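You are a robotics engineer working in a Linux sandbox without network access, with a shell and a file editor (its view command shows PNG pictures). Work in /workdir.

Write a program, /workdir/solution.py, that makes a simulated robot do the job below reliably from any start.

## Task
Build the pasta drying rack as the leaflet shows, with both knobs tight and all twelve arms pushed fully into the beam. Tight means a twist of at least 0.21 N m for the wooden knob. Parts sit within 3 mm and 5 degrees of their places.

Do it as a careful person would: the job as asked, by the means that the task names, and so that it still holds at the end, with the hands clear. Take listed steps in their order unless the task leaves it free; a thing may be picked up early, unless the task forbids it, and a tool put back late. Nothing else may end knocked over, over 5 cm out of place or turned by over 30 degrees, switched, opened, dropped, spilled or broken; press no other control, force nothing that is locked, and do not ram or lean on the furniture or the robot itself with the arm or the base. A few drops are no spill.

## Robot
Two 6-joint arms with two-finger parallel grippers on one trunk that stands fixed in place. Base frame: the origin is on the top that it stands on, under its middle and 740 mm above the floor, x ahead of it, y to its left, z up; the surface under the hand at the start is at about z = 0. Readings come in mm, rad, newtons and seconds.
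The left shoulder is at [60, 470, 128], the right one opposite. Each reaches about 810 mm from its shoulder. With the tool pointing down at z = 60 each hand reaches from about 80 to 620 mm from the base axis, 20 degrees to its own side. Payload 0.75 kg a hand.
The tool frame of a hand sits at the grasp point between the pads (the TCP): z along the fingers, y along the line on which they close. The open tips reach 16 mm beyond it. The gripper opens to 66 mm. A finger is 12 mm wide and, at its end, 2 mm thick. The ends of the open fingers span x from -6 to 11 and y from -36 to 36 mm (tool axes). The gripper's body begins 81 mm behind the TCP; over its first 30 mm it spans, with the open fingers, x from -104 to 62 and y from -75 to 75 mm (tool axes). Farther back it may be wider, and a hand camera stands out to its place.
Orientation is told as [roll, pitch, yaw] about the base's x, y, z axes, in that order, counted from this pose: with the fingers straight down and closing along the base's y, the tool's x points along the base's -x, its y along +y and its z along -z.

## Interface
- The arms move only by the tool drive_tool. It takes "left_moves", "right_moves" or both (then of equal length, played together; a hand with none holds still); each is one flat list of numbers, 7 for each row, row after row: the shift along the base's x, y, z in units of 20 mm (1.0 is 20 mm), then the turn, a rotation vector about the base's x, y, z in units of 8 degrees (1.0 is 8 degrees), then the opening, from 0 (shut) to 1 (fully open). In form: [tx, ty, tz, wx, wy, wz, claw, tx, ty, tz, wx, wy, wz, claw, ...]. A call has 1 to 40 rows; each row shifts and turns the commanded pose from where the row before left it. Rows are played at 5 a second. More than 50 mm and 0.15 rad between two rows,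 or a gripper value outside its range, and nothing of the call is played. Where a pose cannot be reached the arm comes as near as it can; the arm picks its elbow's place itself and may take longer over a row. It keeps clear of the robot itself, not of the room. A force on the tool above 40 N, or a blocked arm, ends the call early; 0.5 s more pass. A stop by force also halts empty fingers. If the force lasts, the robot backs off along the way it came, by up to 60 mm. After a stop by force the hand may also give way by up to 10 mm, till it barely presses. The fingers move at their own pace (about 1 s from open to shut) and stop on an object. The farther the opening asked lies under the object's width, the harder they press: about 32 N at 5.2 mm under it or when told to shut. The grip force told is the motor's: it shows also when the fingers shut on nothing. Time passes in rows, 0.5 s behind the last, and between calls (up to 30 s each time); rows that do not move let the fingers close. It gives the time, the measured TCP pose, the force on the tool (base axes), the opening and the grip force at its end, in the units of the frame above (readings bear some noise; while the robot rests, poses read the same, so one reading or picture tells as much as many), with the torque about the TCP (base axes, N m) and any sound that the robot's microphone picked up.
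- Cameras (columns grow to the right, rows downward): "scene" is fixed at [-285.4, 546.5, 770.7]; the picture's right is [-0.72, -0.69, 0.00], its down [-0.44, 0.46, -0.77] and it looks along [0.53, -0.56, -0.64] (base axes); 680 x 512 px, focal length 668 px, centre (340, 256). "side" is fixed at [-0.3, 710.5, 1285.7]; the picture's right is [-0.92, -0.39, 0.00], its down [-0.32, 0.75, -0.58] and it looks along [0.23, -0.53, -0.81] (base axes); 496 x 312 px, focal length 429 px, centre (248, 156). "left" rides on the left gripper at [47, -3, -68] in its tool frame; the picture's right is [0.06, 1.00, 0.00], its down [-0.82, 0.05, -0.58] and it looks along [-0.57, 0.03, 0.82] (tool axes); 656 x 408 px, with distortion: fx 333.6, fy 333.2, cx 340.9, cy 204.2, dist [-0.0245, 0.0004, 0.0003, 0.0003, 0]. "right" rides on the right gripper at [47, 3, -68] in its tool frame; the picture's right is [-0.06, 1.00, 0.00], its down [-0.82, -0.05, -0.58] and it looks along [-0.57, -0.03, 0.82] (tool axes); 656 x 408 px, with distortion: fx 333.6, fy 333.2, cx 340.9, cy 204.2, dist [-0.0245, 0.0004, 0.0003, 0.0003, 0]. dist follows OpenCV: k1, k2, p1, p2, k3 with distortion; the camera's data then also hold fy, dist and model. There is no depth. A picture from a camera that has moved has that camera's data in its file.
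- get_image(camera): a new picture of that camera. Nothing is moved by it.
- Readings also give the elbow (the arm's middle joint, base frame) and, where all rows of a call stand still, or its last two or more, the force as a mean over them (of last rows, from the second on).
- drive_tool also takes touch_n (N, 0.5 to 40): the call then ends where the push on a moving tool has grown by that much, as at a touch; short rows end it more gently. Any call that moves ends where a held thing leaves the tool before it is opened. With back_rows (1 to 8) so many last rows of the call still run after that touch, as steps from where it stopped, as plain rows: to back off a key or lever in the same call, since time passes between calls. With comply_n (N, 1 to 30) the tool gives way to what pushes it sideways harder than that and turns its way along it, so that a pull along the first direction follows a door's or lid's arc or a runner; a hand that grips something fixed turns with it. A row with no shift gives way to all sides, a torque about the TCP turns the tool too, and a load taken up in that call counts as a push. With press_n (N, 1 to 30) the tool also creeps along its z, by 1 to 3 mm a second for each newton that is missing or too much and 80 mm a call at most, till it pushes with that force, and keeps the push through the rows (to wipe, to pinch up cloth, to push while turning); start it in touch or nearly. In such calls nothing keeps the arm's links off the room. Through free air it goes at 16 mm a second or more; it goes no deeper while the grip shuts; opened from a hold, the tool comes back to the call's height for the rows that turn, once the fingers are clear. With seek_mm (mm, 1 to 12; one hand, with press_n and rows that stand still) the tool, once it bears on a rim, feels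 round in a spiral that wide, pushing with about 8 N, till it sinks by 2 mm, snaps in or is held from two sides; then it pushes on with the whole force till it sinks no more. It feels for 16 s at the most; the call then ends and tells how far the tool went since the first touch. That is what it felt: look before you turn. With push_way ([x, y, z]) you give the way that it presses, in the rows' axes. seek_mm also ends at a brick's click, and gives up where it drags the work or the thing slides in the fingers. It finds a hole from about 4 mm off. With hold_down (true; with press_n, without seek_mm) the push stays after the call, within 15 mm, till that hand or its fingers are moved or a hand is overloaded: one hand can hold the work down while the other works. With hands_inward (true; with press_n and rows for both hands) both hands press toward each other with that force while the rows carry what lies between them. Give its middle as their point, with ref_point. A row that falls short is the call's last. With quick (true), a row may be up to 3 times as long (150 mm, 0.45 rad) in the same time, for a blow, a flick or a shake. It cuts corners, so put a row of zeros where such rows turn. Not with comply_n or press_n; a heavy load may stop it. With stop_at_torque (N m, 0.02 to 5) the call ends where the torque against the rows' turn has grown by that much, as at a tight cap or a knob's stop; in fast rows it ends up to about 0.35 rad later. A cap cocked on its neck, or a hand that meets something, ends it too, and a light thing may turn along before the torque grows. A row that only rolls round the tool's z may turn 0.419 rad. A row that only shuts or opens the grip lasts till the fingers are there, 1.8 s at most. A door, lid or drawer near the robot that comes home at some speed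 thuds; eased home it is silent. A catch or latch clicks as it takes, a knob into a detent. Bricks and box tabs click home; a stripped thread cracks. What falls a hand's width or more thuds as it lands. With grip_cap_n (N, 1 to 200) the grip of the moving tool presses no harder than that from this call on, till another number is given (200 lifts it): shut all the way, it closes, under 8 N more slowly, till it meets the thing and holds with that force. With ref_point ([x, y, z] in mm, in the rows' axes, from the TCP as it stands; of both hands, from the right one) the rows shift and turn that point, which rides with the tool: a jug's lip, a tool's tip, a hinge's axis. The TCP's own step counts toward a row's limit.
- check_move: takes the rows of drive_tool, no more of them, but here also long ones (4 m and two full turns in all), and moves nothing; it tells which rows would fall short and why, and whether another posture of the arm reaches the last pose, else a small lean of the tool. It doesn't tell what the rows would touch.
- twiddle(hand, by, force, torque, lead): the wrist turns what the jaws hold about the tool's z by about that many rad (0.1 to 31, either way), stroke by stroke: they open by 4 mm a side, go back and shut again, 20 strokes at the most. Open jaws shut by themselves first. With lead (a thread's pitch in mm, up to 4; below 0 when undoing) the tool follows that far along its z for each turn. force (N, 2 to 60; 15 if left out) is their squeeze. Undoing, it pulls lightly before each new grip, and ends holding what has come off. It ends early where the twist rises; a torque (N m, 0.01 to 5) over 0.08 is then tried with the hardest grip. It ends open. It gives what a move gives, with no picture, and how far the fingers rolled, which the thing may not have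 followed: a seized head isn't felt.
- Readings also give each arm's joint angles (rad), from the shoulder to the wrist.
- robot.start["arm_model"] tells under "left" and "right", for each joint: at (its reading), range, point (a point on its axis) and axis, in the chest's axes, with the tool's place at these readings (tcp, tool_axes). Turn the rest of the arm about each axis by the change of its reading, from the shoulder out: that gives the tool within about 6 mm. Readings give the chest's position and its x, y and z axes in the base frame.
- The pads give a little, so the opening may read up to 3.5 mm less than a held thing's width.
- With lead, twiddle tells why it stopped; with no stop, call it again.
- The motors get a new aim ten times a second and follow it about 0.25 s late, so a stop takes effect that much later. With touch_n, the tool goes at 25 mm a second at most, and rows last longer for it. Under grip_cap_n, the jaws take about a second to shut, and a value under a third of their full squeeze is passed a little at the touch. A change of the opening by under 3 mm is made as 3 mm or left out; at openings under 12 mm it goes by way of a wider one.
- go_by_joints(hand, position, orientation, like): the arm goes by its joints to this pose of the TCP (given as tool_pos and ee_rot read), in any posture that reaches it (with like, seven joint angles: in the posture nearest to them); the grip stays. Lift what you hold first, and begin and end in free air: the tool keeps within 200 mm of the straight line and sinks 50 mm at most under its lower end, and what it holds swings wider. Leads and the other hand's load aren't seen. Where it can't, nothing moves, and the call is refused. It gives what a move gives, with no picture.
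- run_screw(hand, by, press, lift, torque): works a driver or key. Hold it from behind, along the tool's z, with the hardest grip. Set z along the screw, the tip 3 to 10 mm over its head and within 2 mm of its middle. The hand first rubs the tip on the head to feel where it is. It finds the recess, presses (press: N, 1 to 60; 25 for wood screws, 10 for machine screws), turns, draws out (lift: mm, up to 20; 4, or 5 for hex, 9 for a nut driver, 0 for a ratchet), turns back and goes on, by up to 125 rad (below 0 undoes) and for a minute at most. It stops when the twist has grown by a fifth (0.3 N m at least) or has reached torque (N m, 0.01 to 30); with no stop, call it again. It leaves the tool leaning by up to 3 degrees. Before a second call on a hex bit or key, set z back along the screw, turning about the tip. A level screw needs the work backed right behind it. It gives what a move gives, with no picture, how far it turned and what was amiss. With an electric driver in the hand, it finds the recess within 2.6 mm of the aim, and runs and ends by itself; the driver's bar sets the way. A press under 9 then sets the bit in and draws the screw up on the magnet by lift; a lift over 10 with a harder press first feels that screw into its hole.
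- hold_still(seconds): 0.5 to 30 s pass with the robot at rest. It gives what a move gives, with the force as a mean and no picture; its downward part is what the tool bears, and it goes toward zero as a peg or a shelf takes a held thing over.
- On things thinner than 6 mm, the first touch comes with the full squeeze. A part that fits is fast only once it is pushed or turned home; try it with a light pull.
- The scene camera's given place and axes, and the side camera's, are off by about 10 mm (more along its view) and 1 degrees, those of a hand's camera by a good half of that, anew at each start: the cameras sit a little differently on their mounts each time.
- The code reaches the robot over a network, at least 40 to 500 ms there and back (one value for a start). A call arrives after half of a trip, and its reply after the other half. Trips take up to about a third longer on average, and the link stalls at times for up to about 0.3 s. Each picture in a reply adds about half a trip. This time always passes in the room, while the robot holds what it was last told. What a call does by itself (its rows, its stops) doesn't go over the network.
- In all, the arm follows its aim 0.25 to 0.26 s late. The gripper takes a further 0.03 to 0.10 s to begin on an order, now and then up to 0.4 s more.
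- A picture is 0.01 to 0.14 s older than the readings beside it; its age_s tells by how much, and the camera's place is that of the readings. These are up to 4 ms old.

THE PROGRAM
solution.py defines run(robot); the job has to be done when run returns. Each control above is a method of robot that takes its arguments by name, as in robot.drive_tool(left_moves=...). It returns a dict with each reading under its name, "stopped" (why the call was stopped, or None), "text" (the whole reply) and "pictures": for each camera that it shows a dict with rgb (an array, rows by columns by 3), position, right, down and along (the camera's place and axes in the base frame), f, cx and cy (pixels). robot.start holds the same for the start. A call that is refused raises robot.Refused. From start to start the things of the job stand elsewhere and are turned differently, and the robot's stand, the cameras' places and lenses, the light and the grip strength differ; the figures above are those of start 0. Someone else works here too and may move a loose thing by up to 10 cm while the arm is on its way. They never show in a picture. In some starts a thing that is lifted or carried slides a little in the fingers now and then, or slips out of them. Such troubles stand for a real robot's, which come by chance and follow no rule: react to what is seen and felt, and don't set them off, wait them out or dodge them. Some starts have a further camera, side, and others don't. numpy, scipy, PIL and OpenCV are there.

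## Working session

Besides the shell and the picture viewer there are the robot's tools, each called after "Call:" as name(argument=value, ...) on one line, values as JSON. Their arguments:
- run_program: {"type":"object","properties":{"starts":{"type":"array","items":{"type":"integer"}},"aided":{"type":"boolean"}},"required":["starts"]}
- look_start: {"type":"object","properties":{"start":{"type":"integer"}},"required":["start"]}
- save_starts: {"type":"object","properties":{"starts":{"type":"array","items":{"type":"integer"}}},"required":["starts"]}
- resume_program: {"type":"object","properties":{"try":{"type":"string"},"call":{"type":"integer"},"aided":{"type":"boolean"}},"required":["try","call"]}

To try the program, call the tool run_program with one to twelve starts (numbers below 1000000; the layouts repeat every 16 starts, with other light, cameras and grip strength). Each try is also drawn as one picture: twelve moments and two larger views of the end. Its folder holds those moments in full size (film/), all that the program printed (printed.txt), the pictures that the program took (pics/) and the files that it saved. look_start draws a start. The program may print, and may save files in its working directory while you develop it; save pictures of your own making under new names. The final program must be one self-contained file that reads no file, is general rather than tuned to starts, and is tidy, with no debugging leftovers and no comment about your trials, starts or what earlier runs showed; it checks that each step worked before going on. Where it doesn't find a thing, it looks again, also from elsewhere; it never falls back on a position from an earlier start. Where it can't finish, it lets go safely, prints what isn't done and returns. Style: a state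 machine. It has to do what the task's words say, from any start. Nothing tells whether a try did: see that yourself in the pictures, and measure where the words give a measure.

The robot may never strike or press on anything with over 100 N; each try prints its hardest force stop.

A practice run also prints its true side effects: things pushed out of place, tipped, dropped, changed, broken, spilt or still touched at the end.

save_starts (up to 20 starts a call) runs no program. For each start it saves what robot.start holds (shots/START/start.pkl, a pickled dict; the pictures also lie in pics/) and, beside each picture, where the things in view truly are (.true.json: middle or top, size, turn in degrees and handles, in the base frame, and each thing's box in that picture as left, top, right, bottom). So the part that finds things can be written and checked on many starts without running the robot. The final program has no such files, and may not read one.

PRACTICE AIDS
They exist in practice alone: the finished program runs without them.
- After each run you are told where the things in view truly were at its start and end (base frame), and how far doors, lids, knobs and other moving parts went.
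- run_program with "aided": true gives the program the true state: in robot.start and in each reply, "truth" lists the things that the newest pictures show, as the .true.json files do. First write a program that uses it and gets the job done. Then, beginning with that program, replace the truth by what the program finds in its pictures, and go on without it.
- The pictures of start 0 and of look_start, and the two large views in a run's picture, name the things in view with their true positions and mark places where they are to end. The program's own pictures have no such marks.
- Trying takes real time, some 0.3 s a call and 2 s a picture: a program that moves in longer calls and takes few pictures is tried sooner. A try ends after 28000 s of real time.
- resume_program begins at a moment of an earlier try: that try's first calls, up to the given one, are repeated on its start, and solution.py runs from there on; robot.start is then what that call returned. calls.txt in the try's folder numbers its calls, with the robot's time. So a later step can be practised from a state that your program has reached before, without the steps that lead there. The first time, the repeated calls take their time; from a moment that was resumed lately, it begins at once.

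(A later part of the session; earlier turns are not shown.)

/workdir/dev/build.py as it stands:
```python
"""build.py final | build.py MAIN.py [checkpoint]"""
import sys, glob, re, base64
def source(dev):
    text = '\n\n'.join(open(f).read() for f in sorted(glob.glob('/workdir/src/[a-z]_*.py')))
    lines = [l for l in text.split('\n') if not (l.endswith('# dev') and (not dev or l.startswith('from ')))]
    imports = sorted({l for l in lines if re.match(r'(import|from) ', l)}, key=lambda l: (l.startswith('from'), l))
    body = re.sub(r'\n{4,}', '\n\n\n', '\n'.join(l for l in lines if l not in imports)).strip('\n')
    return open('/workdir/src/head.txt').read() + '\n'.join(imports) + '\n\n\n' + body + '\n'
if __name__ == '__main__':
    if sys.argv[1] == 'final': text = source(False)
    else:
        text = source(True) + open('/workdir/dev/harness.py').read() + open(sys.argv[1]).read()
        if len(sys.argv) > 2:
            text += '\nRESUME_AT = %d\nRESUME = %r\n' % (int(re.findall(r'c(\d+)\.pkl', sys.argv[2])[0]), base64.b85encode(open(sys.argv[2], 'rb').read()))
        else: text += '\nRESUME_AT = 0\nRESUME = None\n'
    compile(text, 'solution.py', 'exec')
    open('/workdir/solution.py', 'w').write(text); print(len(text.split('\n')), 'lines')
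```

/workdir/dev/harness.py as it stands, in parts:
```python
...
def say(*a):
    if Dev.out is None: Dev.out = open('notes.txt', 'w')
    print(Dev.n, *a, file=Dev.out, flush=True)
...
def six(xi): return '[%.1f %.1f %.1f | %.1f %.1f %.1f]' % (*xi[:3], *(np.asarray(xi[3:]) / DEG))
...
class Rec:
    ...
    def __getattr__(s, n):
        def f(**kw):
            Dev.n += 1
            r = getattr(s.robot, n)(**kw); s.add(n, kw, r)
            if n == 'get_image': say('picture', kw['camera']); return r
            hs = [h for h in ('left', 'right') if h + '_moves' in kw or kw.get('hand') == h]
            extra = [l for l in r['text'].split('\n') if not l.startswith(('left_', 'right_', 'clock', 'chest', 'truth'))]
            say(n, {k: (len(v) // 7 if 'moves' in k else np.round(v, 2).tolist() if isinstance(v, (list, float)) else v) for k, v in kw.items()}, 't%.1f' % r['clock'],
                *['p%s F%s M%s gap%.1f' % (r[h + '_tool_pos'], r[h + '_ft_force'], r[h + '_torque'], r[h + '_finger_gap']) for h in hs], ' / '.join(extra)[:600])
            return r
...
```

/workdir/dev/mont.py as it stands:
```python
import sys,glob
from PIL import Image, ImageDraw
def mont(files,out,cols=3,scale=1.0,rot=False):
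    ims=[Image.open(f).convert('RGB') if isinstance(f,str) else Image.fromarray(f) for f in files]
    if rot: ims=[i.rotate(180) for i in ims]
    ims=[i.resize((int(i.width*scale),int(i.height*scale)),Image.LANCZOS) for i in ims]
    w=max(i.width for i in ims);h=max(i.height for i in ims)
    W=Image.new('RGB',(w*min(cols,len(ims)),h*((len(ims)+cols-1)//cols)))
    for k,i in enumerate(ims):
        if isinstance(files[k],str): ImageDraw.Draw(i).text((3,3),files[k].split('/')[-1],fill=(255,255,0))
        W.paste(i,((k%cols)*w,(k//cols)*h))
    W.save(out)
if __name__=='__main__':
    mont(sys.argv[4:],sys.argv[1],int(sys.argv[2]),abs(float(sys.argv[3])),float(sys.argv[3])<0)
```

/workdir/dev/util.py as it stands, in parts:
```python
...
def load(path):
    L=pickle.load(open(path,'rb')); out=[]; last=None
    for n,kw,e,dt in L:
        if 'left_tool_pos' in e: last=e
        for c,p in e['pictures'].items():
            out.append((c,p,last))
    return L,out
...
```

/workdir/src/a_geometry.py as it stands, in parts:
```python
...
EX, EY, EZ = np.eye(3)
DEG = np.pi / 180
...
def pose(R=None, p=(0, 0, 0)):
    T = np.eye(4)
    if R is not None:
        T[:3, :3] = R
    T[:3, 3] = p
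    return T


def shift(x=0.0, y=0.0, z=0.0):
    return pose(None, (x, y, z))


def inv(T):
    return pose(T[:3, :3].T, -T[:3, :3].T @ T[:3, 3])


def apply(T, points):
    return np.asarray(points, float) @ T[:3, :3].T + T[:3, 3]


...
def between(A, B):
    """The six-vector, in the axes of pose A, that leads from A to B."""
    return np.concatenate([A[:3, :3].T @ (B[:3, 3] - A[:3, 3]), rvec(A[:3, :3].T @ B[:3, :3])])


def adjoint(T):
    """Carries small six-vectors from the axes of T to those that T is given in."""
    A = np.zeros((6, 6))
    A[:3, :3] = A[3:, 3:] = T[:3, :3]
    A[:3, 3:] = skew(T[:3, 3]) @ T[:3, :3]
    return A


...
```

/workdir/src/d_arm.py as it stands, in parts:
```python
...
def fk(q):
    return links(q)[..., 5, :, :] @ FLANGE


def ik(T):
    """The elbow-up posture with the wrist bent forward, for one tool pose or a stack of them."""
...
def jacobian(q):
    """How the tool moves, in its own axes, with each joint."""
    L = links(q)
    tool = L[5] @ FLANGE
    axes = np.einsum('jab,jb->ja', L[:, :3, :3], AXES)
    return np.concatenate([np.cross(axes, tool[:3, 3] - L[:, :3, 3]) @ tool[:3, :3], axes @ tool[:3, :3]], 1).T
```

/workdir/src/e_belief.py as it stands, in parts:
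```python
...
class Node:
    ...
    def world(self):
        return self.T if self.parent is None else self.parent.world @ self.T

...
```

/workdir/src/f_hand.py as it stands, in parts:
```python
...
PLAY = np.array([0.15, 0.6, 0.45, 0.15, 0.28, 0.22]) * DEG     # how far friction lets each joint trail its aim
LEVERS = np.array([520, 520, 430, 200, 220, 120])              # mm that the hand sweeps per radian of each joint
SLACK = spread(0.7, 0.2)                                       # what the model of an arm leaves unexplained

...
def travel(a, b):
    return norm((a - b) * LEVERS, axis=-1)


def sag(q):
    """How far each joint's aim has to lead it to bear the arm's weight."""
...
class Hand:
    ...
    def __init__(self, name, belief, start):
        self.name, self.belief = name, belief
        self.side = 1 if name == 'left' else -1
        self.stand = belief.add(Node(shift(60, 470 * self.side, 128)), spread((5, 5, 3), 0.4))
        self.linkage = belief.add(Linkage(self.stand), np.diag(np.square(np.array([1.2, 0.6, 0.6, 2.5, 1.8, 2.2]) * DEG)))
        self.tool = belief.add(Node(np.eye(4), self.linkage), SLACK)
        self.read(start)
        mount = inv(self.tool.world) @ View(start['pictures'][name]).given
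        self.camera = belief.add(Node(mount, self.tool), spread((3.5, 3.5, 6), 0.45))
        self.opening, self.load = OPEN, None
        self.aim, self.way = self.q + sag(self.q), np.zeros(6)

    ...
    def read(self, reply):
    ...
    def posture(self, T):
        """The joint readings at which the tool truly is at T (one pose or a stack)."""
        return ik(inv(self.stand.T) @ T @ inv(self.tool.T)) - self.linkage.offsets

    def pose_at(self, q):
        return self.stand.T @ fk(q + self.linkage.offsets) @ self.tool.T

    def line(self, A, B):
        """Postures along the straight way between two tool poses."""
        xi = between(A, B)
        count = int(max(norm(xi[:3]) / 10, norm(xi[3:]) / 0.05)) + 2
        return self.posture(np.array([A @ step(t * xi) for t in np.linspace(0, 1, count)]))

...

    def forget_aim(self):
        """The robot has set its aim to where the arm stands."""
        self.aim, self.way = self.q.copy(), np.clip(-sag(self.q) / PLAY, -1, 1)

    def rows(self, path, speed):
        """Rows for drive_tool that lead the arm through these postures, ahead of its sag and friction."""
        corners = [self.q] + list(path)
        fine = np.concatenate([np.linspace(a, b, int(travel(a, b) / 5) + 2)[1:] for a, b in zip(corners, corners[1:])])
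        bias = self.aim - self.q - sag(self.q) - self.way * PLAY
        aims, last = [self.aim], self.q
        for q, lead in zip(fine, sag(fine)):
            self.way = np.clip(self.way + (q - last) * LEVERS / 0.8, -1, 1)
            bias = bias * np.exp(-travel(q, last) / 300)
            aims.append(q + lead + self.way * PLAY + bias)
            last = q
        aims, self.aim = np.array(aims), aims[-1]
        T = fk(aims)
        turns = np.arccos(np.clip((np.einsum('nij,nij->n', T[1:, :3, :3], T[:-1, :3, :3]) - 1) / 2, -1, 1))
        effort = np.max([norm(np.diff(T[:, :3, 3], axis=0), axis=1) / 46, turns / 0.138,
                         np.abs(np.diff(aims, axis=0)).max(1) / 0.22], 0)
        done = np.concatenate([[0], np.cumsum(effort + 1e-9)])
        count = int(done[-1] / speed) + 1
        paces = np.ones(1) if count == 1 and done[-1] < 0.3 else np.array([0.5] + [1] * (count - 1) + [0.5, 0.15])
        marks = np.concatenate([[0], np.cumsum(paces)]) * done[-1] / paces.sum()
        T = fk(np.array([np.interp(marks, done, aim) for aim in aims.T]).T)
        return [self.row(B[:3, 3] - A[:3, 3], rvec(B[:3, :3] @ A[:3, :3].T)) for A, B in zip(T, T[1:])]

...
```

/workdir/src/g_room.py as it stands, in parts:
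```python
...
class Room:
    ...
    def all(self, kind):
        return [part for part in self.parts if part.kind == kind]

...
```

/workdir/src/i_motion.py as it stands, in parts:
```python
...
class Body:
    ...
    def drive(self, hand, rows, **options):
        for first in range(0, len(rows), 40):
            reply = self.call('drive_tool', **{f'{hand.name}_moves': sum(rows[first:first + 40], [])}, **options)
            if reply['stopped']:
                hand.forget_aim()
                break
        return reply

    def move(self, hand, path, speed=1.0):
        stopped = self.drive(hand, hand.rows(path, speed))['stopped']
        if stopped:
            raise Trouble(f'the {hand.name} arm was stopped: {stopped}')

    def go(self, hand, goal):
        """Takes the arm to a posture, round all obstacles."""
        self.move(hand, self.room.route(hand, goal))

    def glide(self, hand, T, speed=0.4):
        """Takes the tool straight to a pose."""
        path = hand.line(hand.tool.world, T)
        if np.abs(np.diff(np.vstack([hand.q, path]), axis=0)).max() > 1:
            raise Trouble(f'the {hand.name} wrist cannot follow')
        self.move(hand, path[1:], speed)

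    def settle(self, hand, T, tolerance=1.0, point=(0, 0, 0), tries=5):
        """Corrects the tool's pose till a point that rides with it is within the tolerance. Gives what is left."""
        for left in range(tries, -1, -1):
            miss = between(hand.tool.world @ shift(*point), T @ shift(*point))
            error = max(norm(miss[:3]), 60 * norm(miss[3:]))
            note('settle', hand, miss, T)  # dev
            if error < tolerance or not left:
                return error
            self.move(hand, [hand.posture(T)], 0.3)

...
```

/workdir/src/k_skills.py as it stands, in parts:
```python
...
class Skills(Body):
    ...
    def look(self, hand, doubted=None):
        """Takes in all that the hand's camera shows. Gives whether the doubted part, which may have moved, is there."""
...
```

```bash
cd /workdir/dev; cat > t12.py <<'E'
from util import *
from d_arm import *
o=pickle.load(open('/workdir/runs/004_start10/out.pkl','rb'))
for k in range(3):
    s=o[88*k:88*k+88]; h=s[0][0]
    X=np.array([(q-(j+kin.ik(h,T)[0])/2)/DEG for h,tag,q,T,j,F,M,c in s]); W=np.array([F+M for h,tag,q,T,j,F,M,c in s])
    X1=np.c_[X,np.ones(88)]
    A=np.linalg.lstsq(X1,W,rcond=None)[0]; print('q',s[0][2],'std W',W.std(0),'res',(W-X1@A).std(0))
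    print(A.T)
    q=s[0][2]; T=fk(q); J=adjoint(pose(T[:3,:3]))@jacobian(q); J[:3]/=1000
    print('J^T A (Nm/rad)'); print((J.T@A.T[:,:6]/DEG).round())
E
python3 t12.py
```

```text
q [0.76 0.43 1.43 0.   1.28 0.76] std W [6.26 5.93 1.92 0.21 0.2  0.03] res [2.65 2.58 1.16 0.17 0.16 0.02]
[[ 6.96 -4.89 12.58 -0.2   4.67  0.03  9.41]
 [ 4.49 -4.96 11.72 -1.42  5.09 -0.06  8.59]
 [ 2.72  3.57  5.05 -1.23 -0.76 -0.63  4.83]
 [-0.31 -0.02 -0.01  0.1   0.51 -0.06 -0.25]
 [ 0.24  0.05  0.07 -0.32 -0.46 -0.08  0.4 ]
 [ 0.01 -0.02 -0.03  0.04  0.    0.07 -0.04]]
J^T A (Nm/rad)
[[ -40.   -8.   -4.  -22.   14.    2.]
 [ -69.  -77. -169.   18.  -34.   16.]
 [-156.   58. -361.   21. -140.    9.]
 [ -20.   -1.    2.  -19.    9.   -7.]
 [ -71.   83. -193.   -5. -118.   -1.]
 [  -0.    1.    2.   -2.   -0.   -4.]]
q [ 0.74 -0.11  1.59  0.    1.66  0.74] std W [4.15 3.91 3.98 0.2  0.18 0.03] res [1.73 1.62 1.86 0.13 0.12 0.02]
[[-1.25 -4.78  7.29 -0.17  0.41  3.62 -0.97]
 [-3.58 -4.47  6.97 -1.32  1.64  3.3  -1.14]
 [-4.5   1.22 10.37 -1.01 -0.61  4.68 -1.8 ]
 [ 0.29 -0.03 -0.02 -0.18  0.52 -0.45  0.27]
 [-0.26  0.06  0.08 -0.15 -0.53  0.31 -0.07]
 [ 0.02  0.   -0.    0.02  0.    0.02  0.01]]
J^T A (Nm/rad)
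[[ -32.   -1.    4.  -15.   18.    1.]
 [  36.  -69. -113.   12.  -21.  -20.]
 [  88.   47. -273.   28.  -46.  -98.]
 [ -18.    0.    5.  -23.   12.   -7.]
 [  16.   78. -111.   12.  -59.  -25.]
 [  -1.   -0.    0.   -1.   -0.   -1.]]
q [-0.95  0.19  1.39 -0.38  1.09  0.71] std W [5.21 7.04 3.51 0.2  0.12 0.08] res [2.48 3.28 2.3  0.16 0.1  0.07]
[[-9.17 -5.1   6.66 -5.12  6.71 -4.41 -1.34]
 [ 9.18  7.26 -8.67  5.86 -8.85  5.96  1.65]
 [-6.63  1.24  8.14 -5.13  4.02 -4.31  2.02]
 [-0.28  0.01  0.04 -0.68 -0.25 -0.31  0.13]
 [-0.37  0.02  0.06 -0.15 -0.08 -0.1  -0.03]
 [ 0.18 -0.01 -0.03  0.26  0.1   0.12 -0.04]]
J^T A (Nm/rad)
[[-100.  -32.   51.  -37.   57.  -25.]
 [  81.  -94. -159.   60.  -57.   57.]
 [ 246.   58. -283.  152. -211.  150.]
 [  13.   -5.  -29.   -4.  -17.    9.]
 [ 139.   85. -147.   66. -149.   78.]
 [   3.   -0.   -1.   -7.   -2.   -2.]]
```

```bash
cd /workdir; python3 - <<'E'
p='src/f_hand.py'; s=open(p).read()
a=s.index("    def forget_aim"); b=s.index("        T = fk(aims)")
s=s[:a]+'''    def forget_aim(self):
        """The robot has set its aim to where the arm stands."""
        self.aim, self.course, self.push = self.q.copy(), self.q.copy(), np.zeros(6)
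        self.way = np.clip(-sag(self.q) / PLAY, -1, 1)

    def rows(self, path, speed, force=None, point=(0, 0, 0)):
        """Rows for drive_tool that lead the arm through these postures, ahead of its sag and friction.

        In free air they start from where the arm truly is. With a force, to be exerted at a point of the tool by
        the end, they carry on the course of the rows before, from which a touch may have kept the arm."""
        corners = [self.q if force is None and not self.push.any() else self.course] + list(path)
        fine = np.concatenate([np.linspace(a, b, int(travel(a, b) / 5) + 2 + 6 // len(path))[1:]
                               for a, b in zip(corners, corners[1:])])
        bias = self.aim - corners[0] - sag(corners[0]) - self.way * PLAY - self.push
        push = np.zeros(6)
        if force is not None:
            pull = self.pose_at(fine[-1])[:3, :3].T @ force
            push = jacobian(fine[-1] + self.linkage.offsets).T @ np.concatenate([pull, np.cross(point, pull)]) / STIFFNESS
        aims, last = [self.aim], corners[0]
        for q, lead in zip(fine, sag(fine) + np.linspace(self.push, push, len(fine) + 1)[1:]):
            self.way = np.clip(self.way + (q - last) * LEVERS / 0.8, -1, 1)
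            bias = bias * np.exp(-travel(q, last) / 300)
            aims.append(q + lead + self.way * PLAY + bias)
            last = q
        aims, self.aim, self.course, self.push = np.array(aims), aims[-1], fine[-1], push
'''+s[b:]
s=s.replace("self.aim, self.way = self.q + sag(self.q), np.zeros(6)","self.aim, self.course, self.way, self.push = self.q + sag(self.q), self.q, np.zeros(6), np.zeros(6)")
s=s.replace("SLACK = spread","STIFFNESS = np.array([43, 265, 227, 10, 37, 10.4]) * 1000     # N mm per radian\nSLACK = spread")
open(p,'w').write(s)
p='src/i_motion.py'; s=open(p).read()
s=s.replace("""    def move(self, hand, path, speed=1.0):
        stopped = self.drive(hand, hand.rows(path, speed))['stopped']""","""    def move(self, hand, path, speed=1.0, force=None, point=(0, 0, 0)):
        stopped = self.drive(hand, hand.rows(path, speed, force, point))['stopped']""")
s=s.replace("""    def settle(""","""    def press(self, hand, T, force=(0, 0, 0), point=(0, 0, 0), speed=0.12):
        \"\"\"Steers the tool to a pose while it may be in touch with something, to bear on that with the force.\"\"\"
        self.move(hand, hand.line(hand.pose_at(hand.course), T)[1:], speed, force, point)

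    def settle(""")
open(p,'w').write(s)
p='dev/harness.py'; s=open(p).read()
s=s.replace("'chest', 'truth'))]","'chest', 'truth')) and 'joints allow' not in l]")
open(p,'w').write(s)
p='src/k_skills.py'; s=open(p).read()
open(p,'w').write(s)
E
cat > dev/e6.py <<'E'
def taps(b, plan, seat, offs, tip, force=4, deep=4):
    hand, part = plan.hand, plan.part; holder = b.room.all(seat.holder)[0]
    u = EX; v = np.cross(u, seat.way)
    def at(d, o): return holder.world @ shift(*(-seat.way * (seat.depth + d) + o[0] * u + o[1] * v)) @ plan.goal @ inv(part.T)
    def where():
        t = shift(*apply(inv(plan.goal) @ seat.T, tip))
        xi = between(holder.world @ plan.goal @ t, part.world @ t); R = plan.goal[:3, :3]; return six(np.r_[R @ xi[:3], R @ xi[3:]])
    b.go(hand, hand.posture(at(35, (0, 0)))); b.look(hand, holder)
    b.glide(hand, at(15, (0, 0))); b.settle(hand, at(15, (0, 0)), 2); b.look(hand, holder)
    for o in offs:
        b.glide(hand, at(7, o), .2); b.settle(hand, at(4, o), 1.0, tries=2); b.settle(hand, at(2.5, o), 0, tries=1); w0 = where(); H = holder.world
        pt = apply(part.T @ inv(plan.goal) @ seat.T, tip); way = holder.world[:3, :3] @ seat.way
        b.press(hand, at(-2, o), 0 * way, pt, .03); w1 = where()
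        b.press(hand, at(-2, o), force * way, pt, .05); b.look(hand, holder)
        say('TAP', o, w0, w1, where(), 'F', hand.force, 'moved', six(between(H, holder.world)))
        b.press(hand, at(12, o), speed=.2); b.look(hand, holder)
def main(robot, b):
    for h in b.room.hands: h.course = h.q; h.push = np.zeros(6)
    taps(b, b.pl, b.S[0], [(0, 2), (0, -2), (2, 0), (-2, 0), (0, 1), (0, -1), (1, 0), (-1, 0), (0, 0), (0, 0), (0, .5), (0, -.5), (.5, 0), (-.5, 0)], (0, 0, -7))
E
python3 dev/build.py dev/e6.py runs/007_start14/c0046.pkl; cd dev; python3 dry.py 14 007_start14; tail -3 ../runs/007_start14/calls.txt
```

```text
1613 lines
calls 176 real 1 s, cpu 1 s
85 159.5 s get_image
86 161.7 s drive_tool
87 161.9 s get_image
```

Call:
resume_program(try="007_start14", call=46)

```text
start 14: the program ran to its end; ended at 253 s after 127 calls; force stops 0; side effects: pr foot1 is still touched; picture: runs/008_start14/film.png
truly, at the start (base frame, mm): rack base middle [316.0, -107.0, 15.0], turned 100.0 degrees; cross foot middle [282.0, 63.0, 15.0], turned -5.0 degrees; rack post middle [367.0, -6.0, 15.0], turned -91.0 degrees; cross foot middle [331.0, -337.0, 15.0], turned -3.0 degrees; rack post middle [379.0, -258.0, 15.0], turned -90.0 degrees; rack beam middle [301.0, 151.0, 13.0], turned 90.0 degrees; drying arm middle [262.0, 286.0, 19.0], turned -92.0 degrees; drying arm middle [302.0, 284.0, 19.0], turned -92.0 degrees; drying arm middle [342.0, 283.0, 19.0], turned -92.0 degrees; drying arm middle [382.0, 281.0, 19.0], turned -92.0 degrees; drying arm middle [422.0, 279.0, 19.0], turned -92.0 degrees; drying arm middle [462.0, 278.0, 19.0], turned -92.0 degrees; drying arm middle [253.0, -504.0, 19.0], turned -100.0 degrees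; drying arm middle [292.0, -511.0, 19.0], turned -100.0 degrees; drying arm middle [332.0, -518.0, 19.0], turned -100.0 degrees; drying arm middle [371.0, -524.0, 19.0], turned -100.0 degrees
truly, at the end (base frame, mm): rack base middle [304.0, -122.0, 15.0], turned 98.0 degrees; cross foot middle [282.0, 63.0, 15.0], turned -5.0 degrees; rack post middle [117.0, -69.0, 15.0], turned 179.0 degrees; cross foot middle [409.0, -107.0, 44.0], turned -82.0 degrees; rack post middle [379.0, -258.0, 15.0], turned -90.0 degrees; rack beam middle [301.0, 151.0, 13.0], turned 90.0 degrees; drying arm middle [262.0, 286.0, 19.0], turned -92.0 degrees; drying arm middle [302.0, 284.0, 19.0], turned -92.0 degrees; drying arm middle [342.0, 283.0, 19.0], turned -92.0 degrees; drying arm middle [382.0, 281.0, 19.0], turned -92.0 degrees; drying arm middle [422.0, 279.0, 19.0], turned -92.0 degrees; drying arm middle [462.0, 278.0, 19.0], turned -92.0 degrees; drying arm middle [253.0, -504.0, 19.0], turned -100.0 degrees; drying arm middle [292.0, -511.0, 19.0], turned -100.0 degrees; drying arm middle [332.0, -518.0, 19.0], turned -100.0 degrees; drying arm middle [371.0, -524.0, 19.0], turned -100.0 degrees
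calls 173 real 170 s, cpu 12 s
```

```bash
cd /workdir; grep TAP runs/008_start14/notes.txt
```

```text
56 TAP (0, 2) [-0.5 2.0 16.8 | -0.1 0.1 -0.0] [-0.4 2.0 13.9 | 0.1 0.3 -0.1] [-0.6 1.6 11.9 | -3.9 -0.0 -0.1] F [3.  5.7 7.5] moved [-0.0 0.0 -0.0 | 0.0 0.0 0.0]
64 TAP (0, -2) [-0.1 -3.5 15.5 | -0.0 -0.1 -0.1] [-0.4 -3.5 14.1 | -0.0 -0.2 -0.0] [-0.4 -1.8 11.3 | -0.4 -0.2 0.2] F [-7.  -6.   0.1] moved [-1.0 -2.0 -0.0 | 0.0 0.0 -0.2]
73 TAP (2, 0) [2.4 1.5 21.9 | 0.2 -0.4 0.2] [2.7 1.9 20.9 | 0.2 -0.4 -0.3] [2.7 2.2 21.5 | -10.8 -1.3 -0.1] F [ 3.1  6.  20.8] moved [0.2 -0.1 0.0 | -0.0 0.0 -0.1]
81 TAP (-2, 0) [-1.2 1.0 20.7 | 0.4 -0.4 0.3] [-1.5 0.7 15.9 | 0.2 -0.5 0.0] [-0.7 1.1 15.2 | -0.6 -0.8 0.2] F [2.4 2.8 7.3] moved [-0.5 -0.6 -0.0 | 0.0 0.0 0.0]
90 TAP (0, 1) [-0.2 0.1 17.0 | -0.2 0.2 0.2] [-0.1 1.4 15.1 | -0.0 -0.0 0.0] [0.2 2.6 15.3 | -0.2 -0.6 0.0] F [ 0.3 -0.1 13.2] moved [-0.1 -0.6 -0.0 | 0.0 0.0 -0.1]
99 TAP (0, -1) [-0.1 -2.5 16.9 | -0.2 0.0 -0.1] [-0.2 -2.4 15.6 | -0.2 0.0 -0.0] [-0.3 -1.7 15.3 | 0.2 -0.2 0.2] F [-1.  -1.2 12. ] moved [0.3 -0.2 0.0 | -0.0 -0.0 0.0]
108 TAP (1, 0) [1.4 -0.3 18.1 | 0.0 -0.1 0.0] [0.0 -0.7 15.1 | 0.0 0.3 -0.0] [-0.1 1.5 15.0 | -0.0 -0.0 0.5] F [-2.7 -0.8 13.5] moved [0.3 -1.5 -0.0 | 0.0 0.0 -0.4]
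117 TAP (-1, 0) [-0.6 -0.5 18.6 | -0.0 -0.2 0.1] [-0.6 -1.2 15.5 | 0.0 0.1 -0.2] [0.4 -1.3 15.2 | 0.2 -0.3 0.2] F [ 0.   0.9 10.6] moved [-0.2 -0.1 0.0 | -0.0 0.0 0.0]
126 TAP (0, 0) [-1.5 -0.4 15.9 | 0.1 0.3 -0.1] [-1.0 0.4 15.7 | 0.3 -0.0 0.3] [0.2 0.1 15.4 | -0.3 -0.4 0.4] F [-0.8  0.7 11.1] moved [-0.3 -0.1 0.0 | 0.0 0.0 0.1]
135 TAP (0, 0) [-0.0 -0.0 16.8 | 0.0 -0.1 -0.3] [0.3 0.2 15.8 | 0.3 -0.3 -0.2] [0.1 -0.9 15.4 | 0.2 -0.5 -0.3] F [-2.7 -1.5 10.5] moved [0.2 0.5 0.0 | -0.0 0.0 0.0]
144 TAP (0, 0.5) [-1.3 -0.3 16.2 | -0.2 0.4 -0.5] [-0.4 -0.3 15.6 | 0.1 0.2 -0.2] [0.2 0.2 15.3 | 0.0 -0.1 -0.0] F [-3.6 -1.2 12.1] moved [-0.1 -0.1 0.0 | 0.0 0.0 -0.0]
153 TAP (0, -0.5) [0.8 0.1 19.1 | -0.1 -0.3 0.1] [1.2 0.4 15.6 | 0.3 -0.4 -0.1] [0.3 0.3 15.4 | -0.2 -0.6 0.0] F [-2.4 -2.2 13. ] moved [0.3 0.0 -0.0 | 0.0 0.0 -0.1]
162 TAP (0.5, 0) [0.6 -0.6 17.3 | -0.0 0.2 0.1] [1.4 -0.6 15.6 | 0.1 0.1 0.1] [0.4 -0.7 15.4 | 0.0 -0.3 0.0] F [ 3.9  3.1 13.9] moved [0.3 0.1 0.0 | -0.0 0.0 -0.0]
171 TAP (-0.5, 0) [-0.7 -0.1 17.7 | -0.3 -0.3 -0.2] [-0.3 0.9 15.7 | -0.1 -0.7 -0.3] [-0.4 0.7 15.6 | -0.4 -0.8 -0.0] F [1.4 1.5 7.6] moved [-0.0 -0.0 0.0 | 0.0 0.0 0.0]
```

```bash
cd /workdir && ls && ls src dev runs && wc -l src/* dev/*.py && cat src/head.txt src/a_geometry.py src/b_shapes.py
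```

```text
dev
pics
runs
shots
solution.py
src
start0
tmp
dev:
build.py
dry.py
e1.py
e2.py
e3.py
e4.py
e5.py
e6.py
harness.py
kin.py
mont.py
notes.py
t.py
t1.py
t10.py
t11.py
t12.py
t13.py
t14.py
t15.py
t2.py
t3.py
t4.py
t5.py
t6.py
t7.py
t8.py
t9.py
util.py

runs:
002_start0
003_start1
003_start12
003_start3
003_start6
004_start10
005_start14
005_start5
006_start14
006_start5
007_start14
008_start14

src:
a_geometry.py
b_shapes.py
c_match.py
d_arm.py
e_belief.py
f_hand.py
g_room.py
h_sight.py
head.txt
i_motion.py
j_plan.py
k_skills.py
    96 src/a_geometry.py
   135 src/b_shapes.py
   244 src/c_match.py
    53 src/d_arm.py
   124 src/e_belief.py
   138 src/f_hand.py
   161 src/g_room.py
   261 src/h_sight.py
     1 src/head.txt
    91 src/i_motion.py
   155 src/j_plan.py
    63 src/k_skills.py
    17 dev/build.py
    30 dev/dry.py
    57 dev/e1.py
    60 dev/e2.py
    41 dev/e3.py
    33 dev/e4.py
    28 dev/e5.py
    19 dev/e6.py
    78 dev/harness.py
    47 dev/kin.py
    14 dev/mont.py
     3 dev/notes.py
     7 dev/t.py
    17 dev/t1.py
    16 dev/t10.py
    22 dev/t11.py
    11 dev/t12.py
    23 dev/t13.py
    19 dev/t14.py
    24 dev/t15.py
    69 dev/t2.py
    62 dev/t3.py
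    31 dev/t4.py
    29 dev/t5.py
    26 dev/t6.py
    22 dev/t7.py
    15 dev/t8.py
    44 dev/t9.py
    33 dev/util.py
  2419 total
"""Builds the pasta drying rack."""
import cv2
import numpy as np
from scipy.spatial.transform import Rotation


# ---------------------------------------------------------------- geometry

EX, EY, EZ = np.eye(3)
DEG = np.pi / 180
norm = np.linalg.norm


def rx(a):
    c, s = np.cos(a), np.sin(a)
    return np.array([[1, 0, 0], [0, c, -s], [0, s, c]])


def ry(a):
    c, s = np.cos(a), np.sin(a)
    return np.array([[c, 0, s], [0, 1, 0], [-s, 0, c]])


def rz(a):
    c, s = np.cos(a), np.sin(a)
    return np.array([[c, -s, 0], [s, c, 0], [0, 0, 1]])


def rvec(R):
    axis = 0.5 * np.array([R[2, 1] - R[1, 2], R[0, 2] - R[2, 0], R[1, 0] - R[0, 1]])
    s, c = np.sqrt(axis @ axis), 0.5 * (R[0, 0] + R[1, 1] + R[2, 2] - 1)
    if c < -0.99:
        return Rotation.from_matrix(R).as_rotvec()
    return axis if s < 1e-9 else axis * (np.arctan2(s, c) / s)


def rmat(v):
    return cv2.Rodrigues(np.array(v, float))[0]


def skew(v):
    return np.array([[0, -v[2], v[1]], [v[2], 0, -v[0]], [-v[1], v[0], 0]])


def unit(v):
    return np.asarray(v, float) / max(norm(v), 1e-9)


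def wrap(a, period=2 * np.pi):
    return (a + period / 2) % period - period / 2


def pose(R=None, p=(0, 0, 0)):
    T = np.eye(4)
    if R is not None:
        T[:3, :3] = R
    T[:3, 3] = p
    return T


def shift(x=0.0, y=0.0, z=0.0):
    return pose(None, (x, y, z))


def inv(T):
    return pose(T[:3, :3].T, -T[:3, :3].T @ T[:3, 3])


def apply(T, points):
    return np.asarray(points, float) @ T[:3, :3].T + T[:3, 3]


def step(xi):
    """The pose change that a six-vector (shift, rotation vector) stands for."""
    return pose(rmat(xi[3:]), xi[:3])


def between(A, B):
    """The six-vector, in the axes of pose A, that leads from A to B."""
    return np.concatenate([A[:3, :3].T @ (B[:3, 3] - A[:3, 3]), rvec(A[:3, :3].T @ B[:3, :3])])


def adjoint(T):
    """Carries small six-vectors from the axes of T to those that T is given in."""
    A = np.zeros((6, 6))
    A[:3, :3] = A[3:, 3:] = T[:3, :3]
    A[:3, 3:] = skew(T[:3, 3]) @ T[:3, :3]
    return A


def spread(mm, degrees):
    """A pose covariance from standard deviations."""
    return np.diag(np.concatenate([np.ones(3) * mm, np.ones(3) * degrees * DEG]) ** 2)


def heading(T):
    return np.arctan2(T[1, 0], T[0, 0])
from a_geometry import *  # dev


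# ---------------------------------------------------------------- the parts' shapes

class Shape:
    """Edges to look for, and solids that hide things, in a part's own axes."""

    def __init__(self):
        self.lines = []   # from, to, the normals of the two faces, the way to the darker side
        self.rings = []   # centre, outward axis, radius, whether it is the rim of a dark hole
        self.rods = []    # from, to, radius
        self.boxes = []   # low corner, high corner

    def line(self, a, b, n1, n2, dark=(0, 0, 0)):
        self.lines.append(np.array([a, b, n1, n2, dark], float))

    def box(self, low, high):
        self.boxes.append(np.array([low, high], float))

    def prism(self, outline, half):
        """Edges of a counter-clockwise (x, z) outline drawn out along y."""
        points = [np.array([x, 0, z], float) for x, z in outline]
        sides = list(zip(points, points[1:] + points[:1]))
        normals = [unit(np.cross(EY, b - a)) for a, b in sides]
        for i, (a, b) in enumerate(sides):
            self.line(a - half * EY, a + half * EY, normals[i], normals[i - 1])
            for s in (-1, 1):
                self.line(a + s * half * EY, b + s * half * EY, normals[i], s * EY)

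    def block(self, x0, x1, half, z0, z1):
        self.prism([(x0, z0), (x1, z0), (x1, z1), (x0, z1)], half)
        self.box((x0, -half, z0), (x1, half, z1))

    def ring(self, centre, axis, radius, hole=False):
        self.rings.append((np.array(centre, float), np.array(axis, float), radius, hole))

    def rod(self, a, b, radius, bevel=0.0):
        a, b = np.array(a, float), np.array(b, float)
        self.rods.append((a, b, radius))
        self.ring(a, unit(a - b), radius - bevel)
        self.ring(b, unit(b - a), radius - bevel)

    def balls(self):
        """Rows of x, y, z and radius that roughly fill the shape."""
        out = []
        for low, high in self.boxes:
            radius = min(high - low) / 2
            counts = np.ceil((high - low - 2 * radius) / (1.6 * radius) - 0.01).astype(int) + 1
            grid = np.meshgrid(*[np.linspace(a + radius, b - radius, n) for a, b, n in zip(low, high, counts)])
            out += [(*p, 1.25 * radius) for p in np.reshape(grid, (3, -1)).T]
        for a, b, radius in self.rods:
            inset = min(radius, norm(b - a) / 2) * unit(b - a)
            out += [(*p, 1.2 * radius) for p in np.linspace(a + inset, b - inset, int(norm(b - a) / 14) + 1)]
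        return np.array(out)


# Long parts lie along their own x. Outer sizes are those that show, a little inside the rounded edges.
SLOT_X, POST_X = 105.0, 46.0
ARM_XS = (-115.0, -69.0, -23.0, 23.0, 69.0, 115.0)
TENON, STUD = 22.0, 40.0


def base_shape():
    s = Shape()
    a, b, end, m = SLOT_X - 15.35, SLOT_X + 15.2, 134.2, 10.05
    s.prism([(-end, -14.3), (end, -14.3), (end, 15), (b, 15), (b, 0.4), (a, 0.4), (a, 15),
             (-a, 15), (-a, 0.4), (-b, 0.4), (-b, 15), (-end, 15)], 34.7)
    for x0, x1, top in ((-end, end, 0.4), (-a, a, 15), (b, end, 15), (-end, -b, 15)):
        s.box((x0, -34.7, -14.3), (x1, 34.7, top))
    for x in (-POST_X, POST_X):
        for out in (EX, EY, -EX, -EY):
            middle, along = np.array([x, 0, 15]) + m * out, np.cross(EZ, out)
            s.line(middle - m * along, middle + m * along, EZ, EZ, -out)
    return s


def foot_shape():
    s = Shape()
    n, end, low, high = 35.4, 79.7, -14.3, 14.7
    s.prism([(-end, low), (-n, low), (-n, -0.6), (n, -0.6), (n, low), (end, low), (end, high), (-end, high)], 14.55)
    for x0, x1, bottom in ((-end, end, -0.6), (-end, -n, low), (n, end, low)):
        s.box((x0, -14.55, bottom), (x1, 14.55, high))
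    return s


def post_shape():
    s = Shape()
    s.block(-99.7, 99.7, 14.7, -14.7, 14.7)
    s.block(-100 - TENON, -99.7, 9.85, -9.85, 9.85)
    s.rod((99.7, 0, 0), (99.7 + STUD, 0, 0), 3.6, 0.3)
    return s


def beam_shape():
    s = Shape()
    s.block(-134.7, 134.7, 19.45, -12.7, 12.4)
    for side in (-1, 1):
        for x in (-POST_X, POST_X):
            s.ring((x, 0, 12.9 * side), side * EZ, 4.35, hole=True)
        for x in ARM_XS:
            s.ring((x, 20.2 * side, 0), side * EY, 4.95, hole=True)
    return s


def rod_shape(a, b, radius, bevel):
    s = Shape()
    s.rod(a, b, radius, bevel)
    return s


def leaflet_shape():
    """The sheet, leaning back from its lower edge."""
    s = Shape()
    half, top = 210 * EY, np.array([148.5, 0, 257])
    front = unit(np.cross(top, EY))
    for a, b, dark in ((-half, half, -top), (half, half + top, EY), (-half, top - half, -EY), (top - half, top + half, top)):
        s.line(a + 2 * EZ, b + 2 * EZ, front, front, dark)
    return s


def finger_shape(gap):
    """The straight edges that the fingers show to their own camera, in tool axes."""
    s = Shape()
    for side in (-1, 1):
        for a, b, dark in (((8.78, 1.85, 15.4), (16.99, 20.39, -26.1), (0, -side, -1)),
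                           ((0.0, -0.05, 15.85), (7.8, -0.05, 15.85), (0, side, 0)),
                           ((-1.36, -0.06, 15.4), (-19.12, 4.93, -33.1), (0, side, 0))):
            s.line(*[(x, side * (gap / 2 + y), z) for x, y, z in (a, b)], EX, EX, dark)
    return s


SHAPES = {'base': base_shape(), 'foot': foot_shape(), 'post': post_shape(), 'beam': beam_shape(),
          'knob': rod_shape((0, 0, -11), (0, 0, 11), 14.0, 0.5),
          'arm': rod_shape((-75, 0, 0), (75, 0, 0), 4.9, 0.4), 'leaflet': leaflet_shape()}
```

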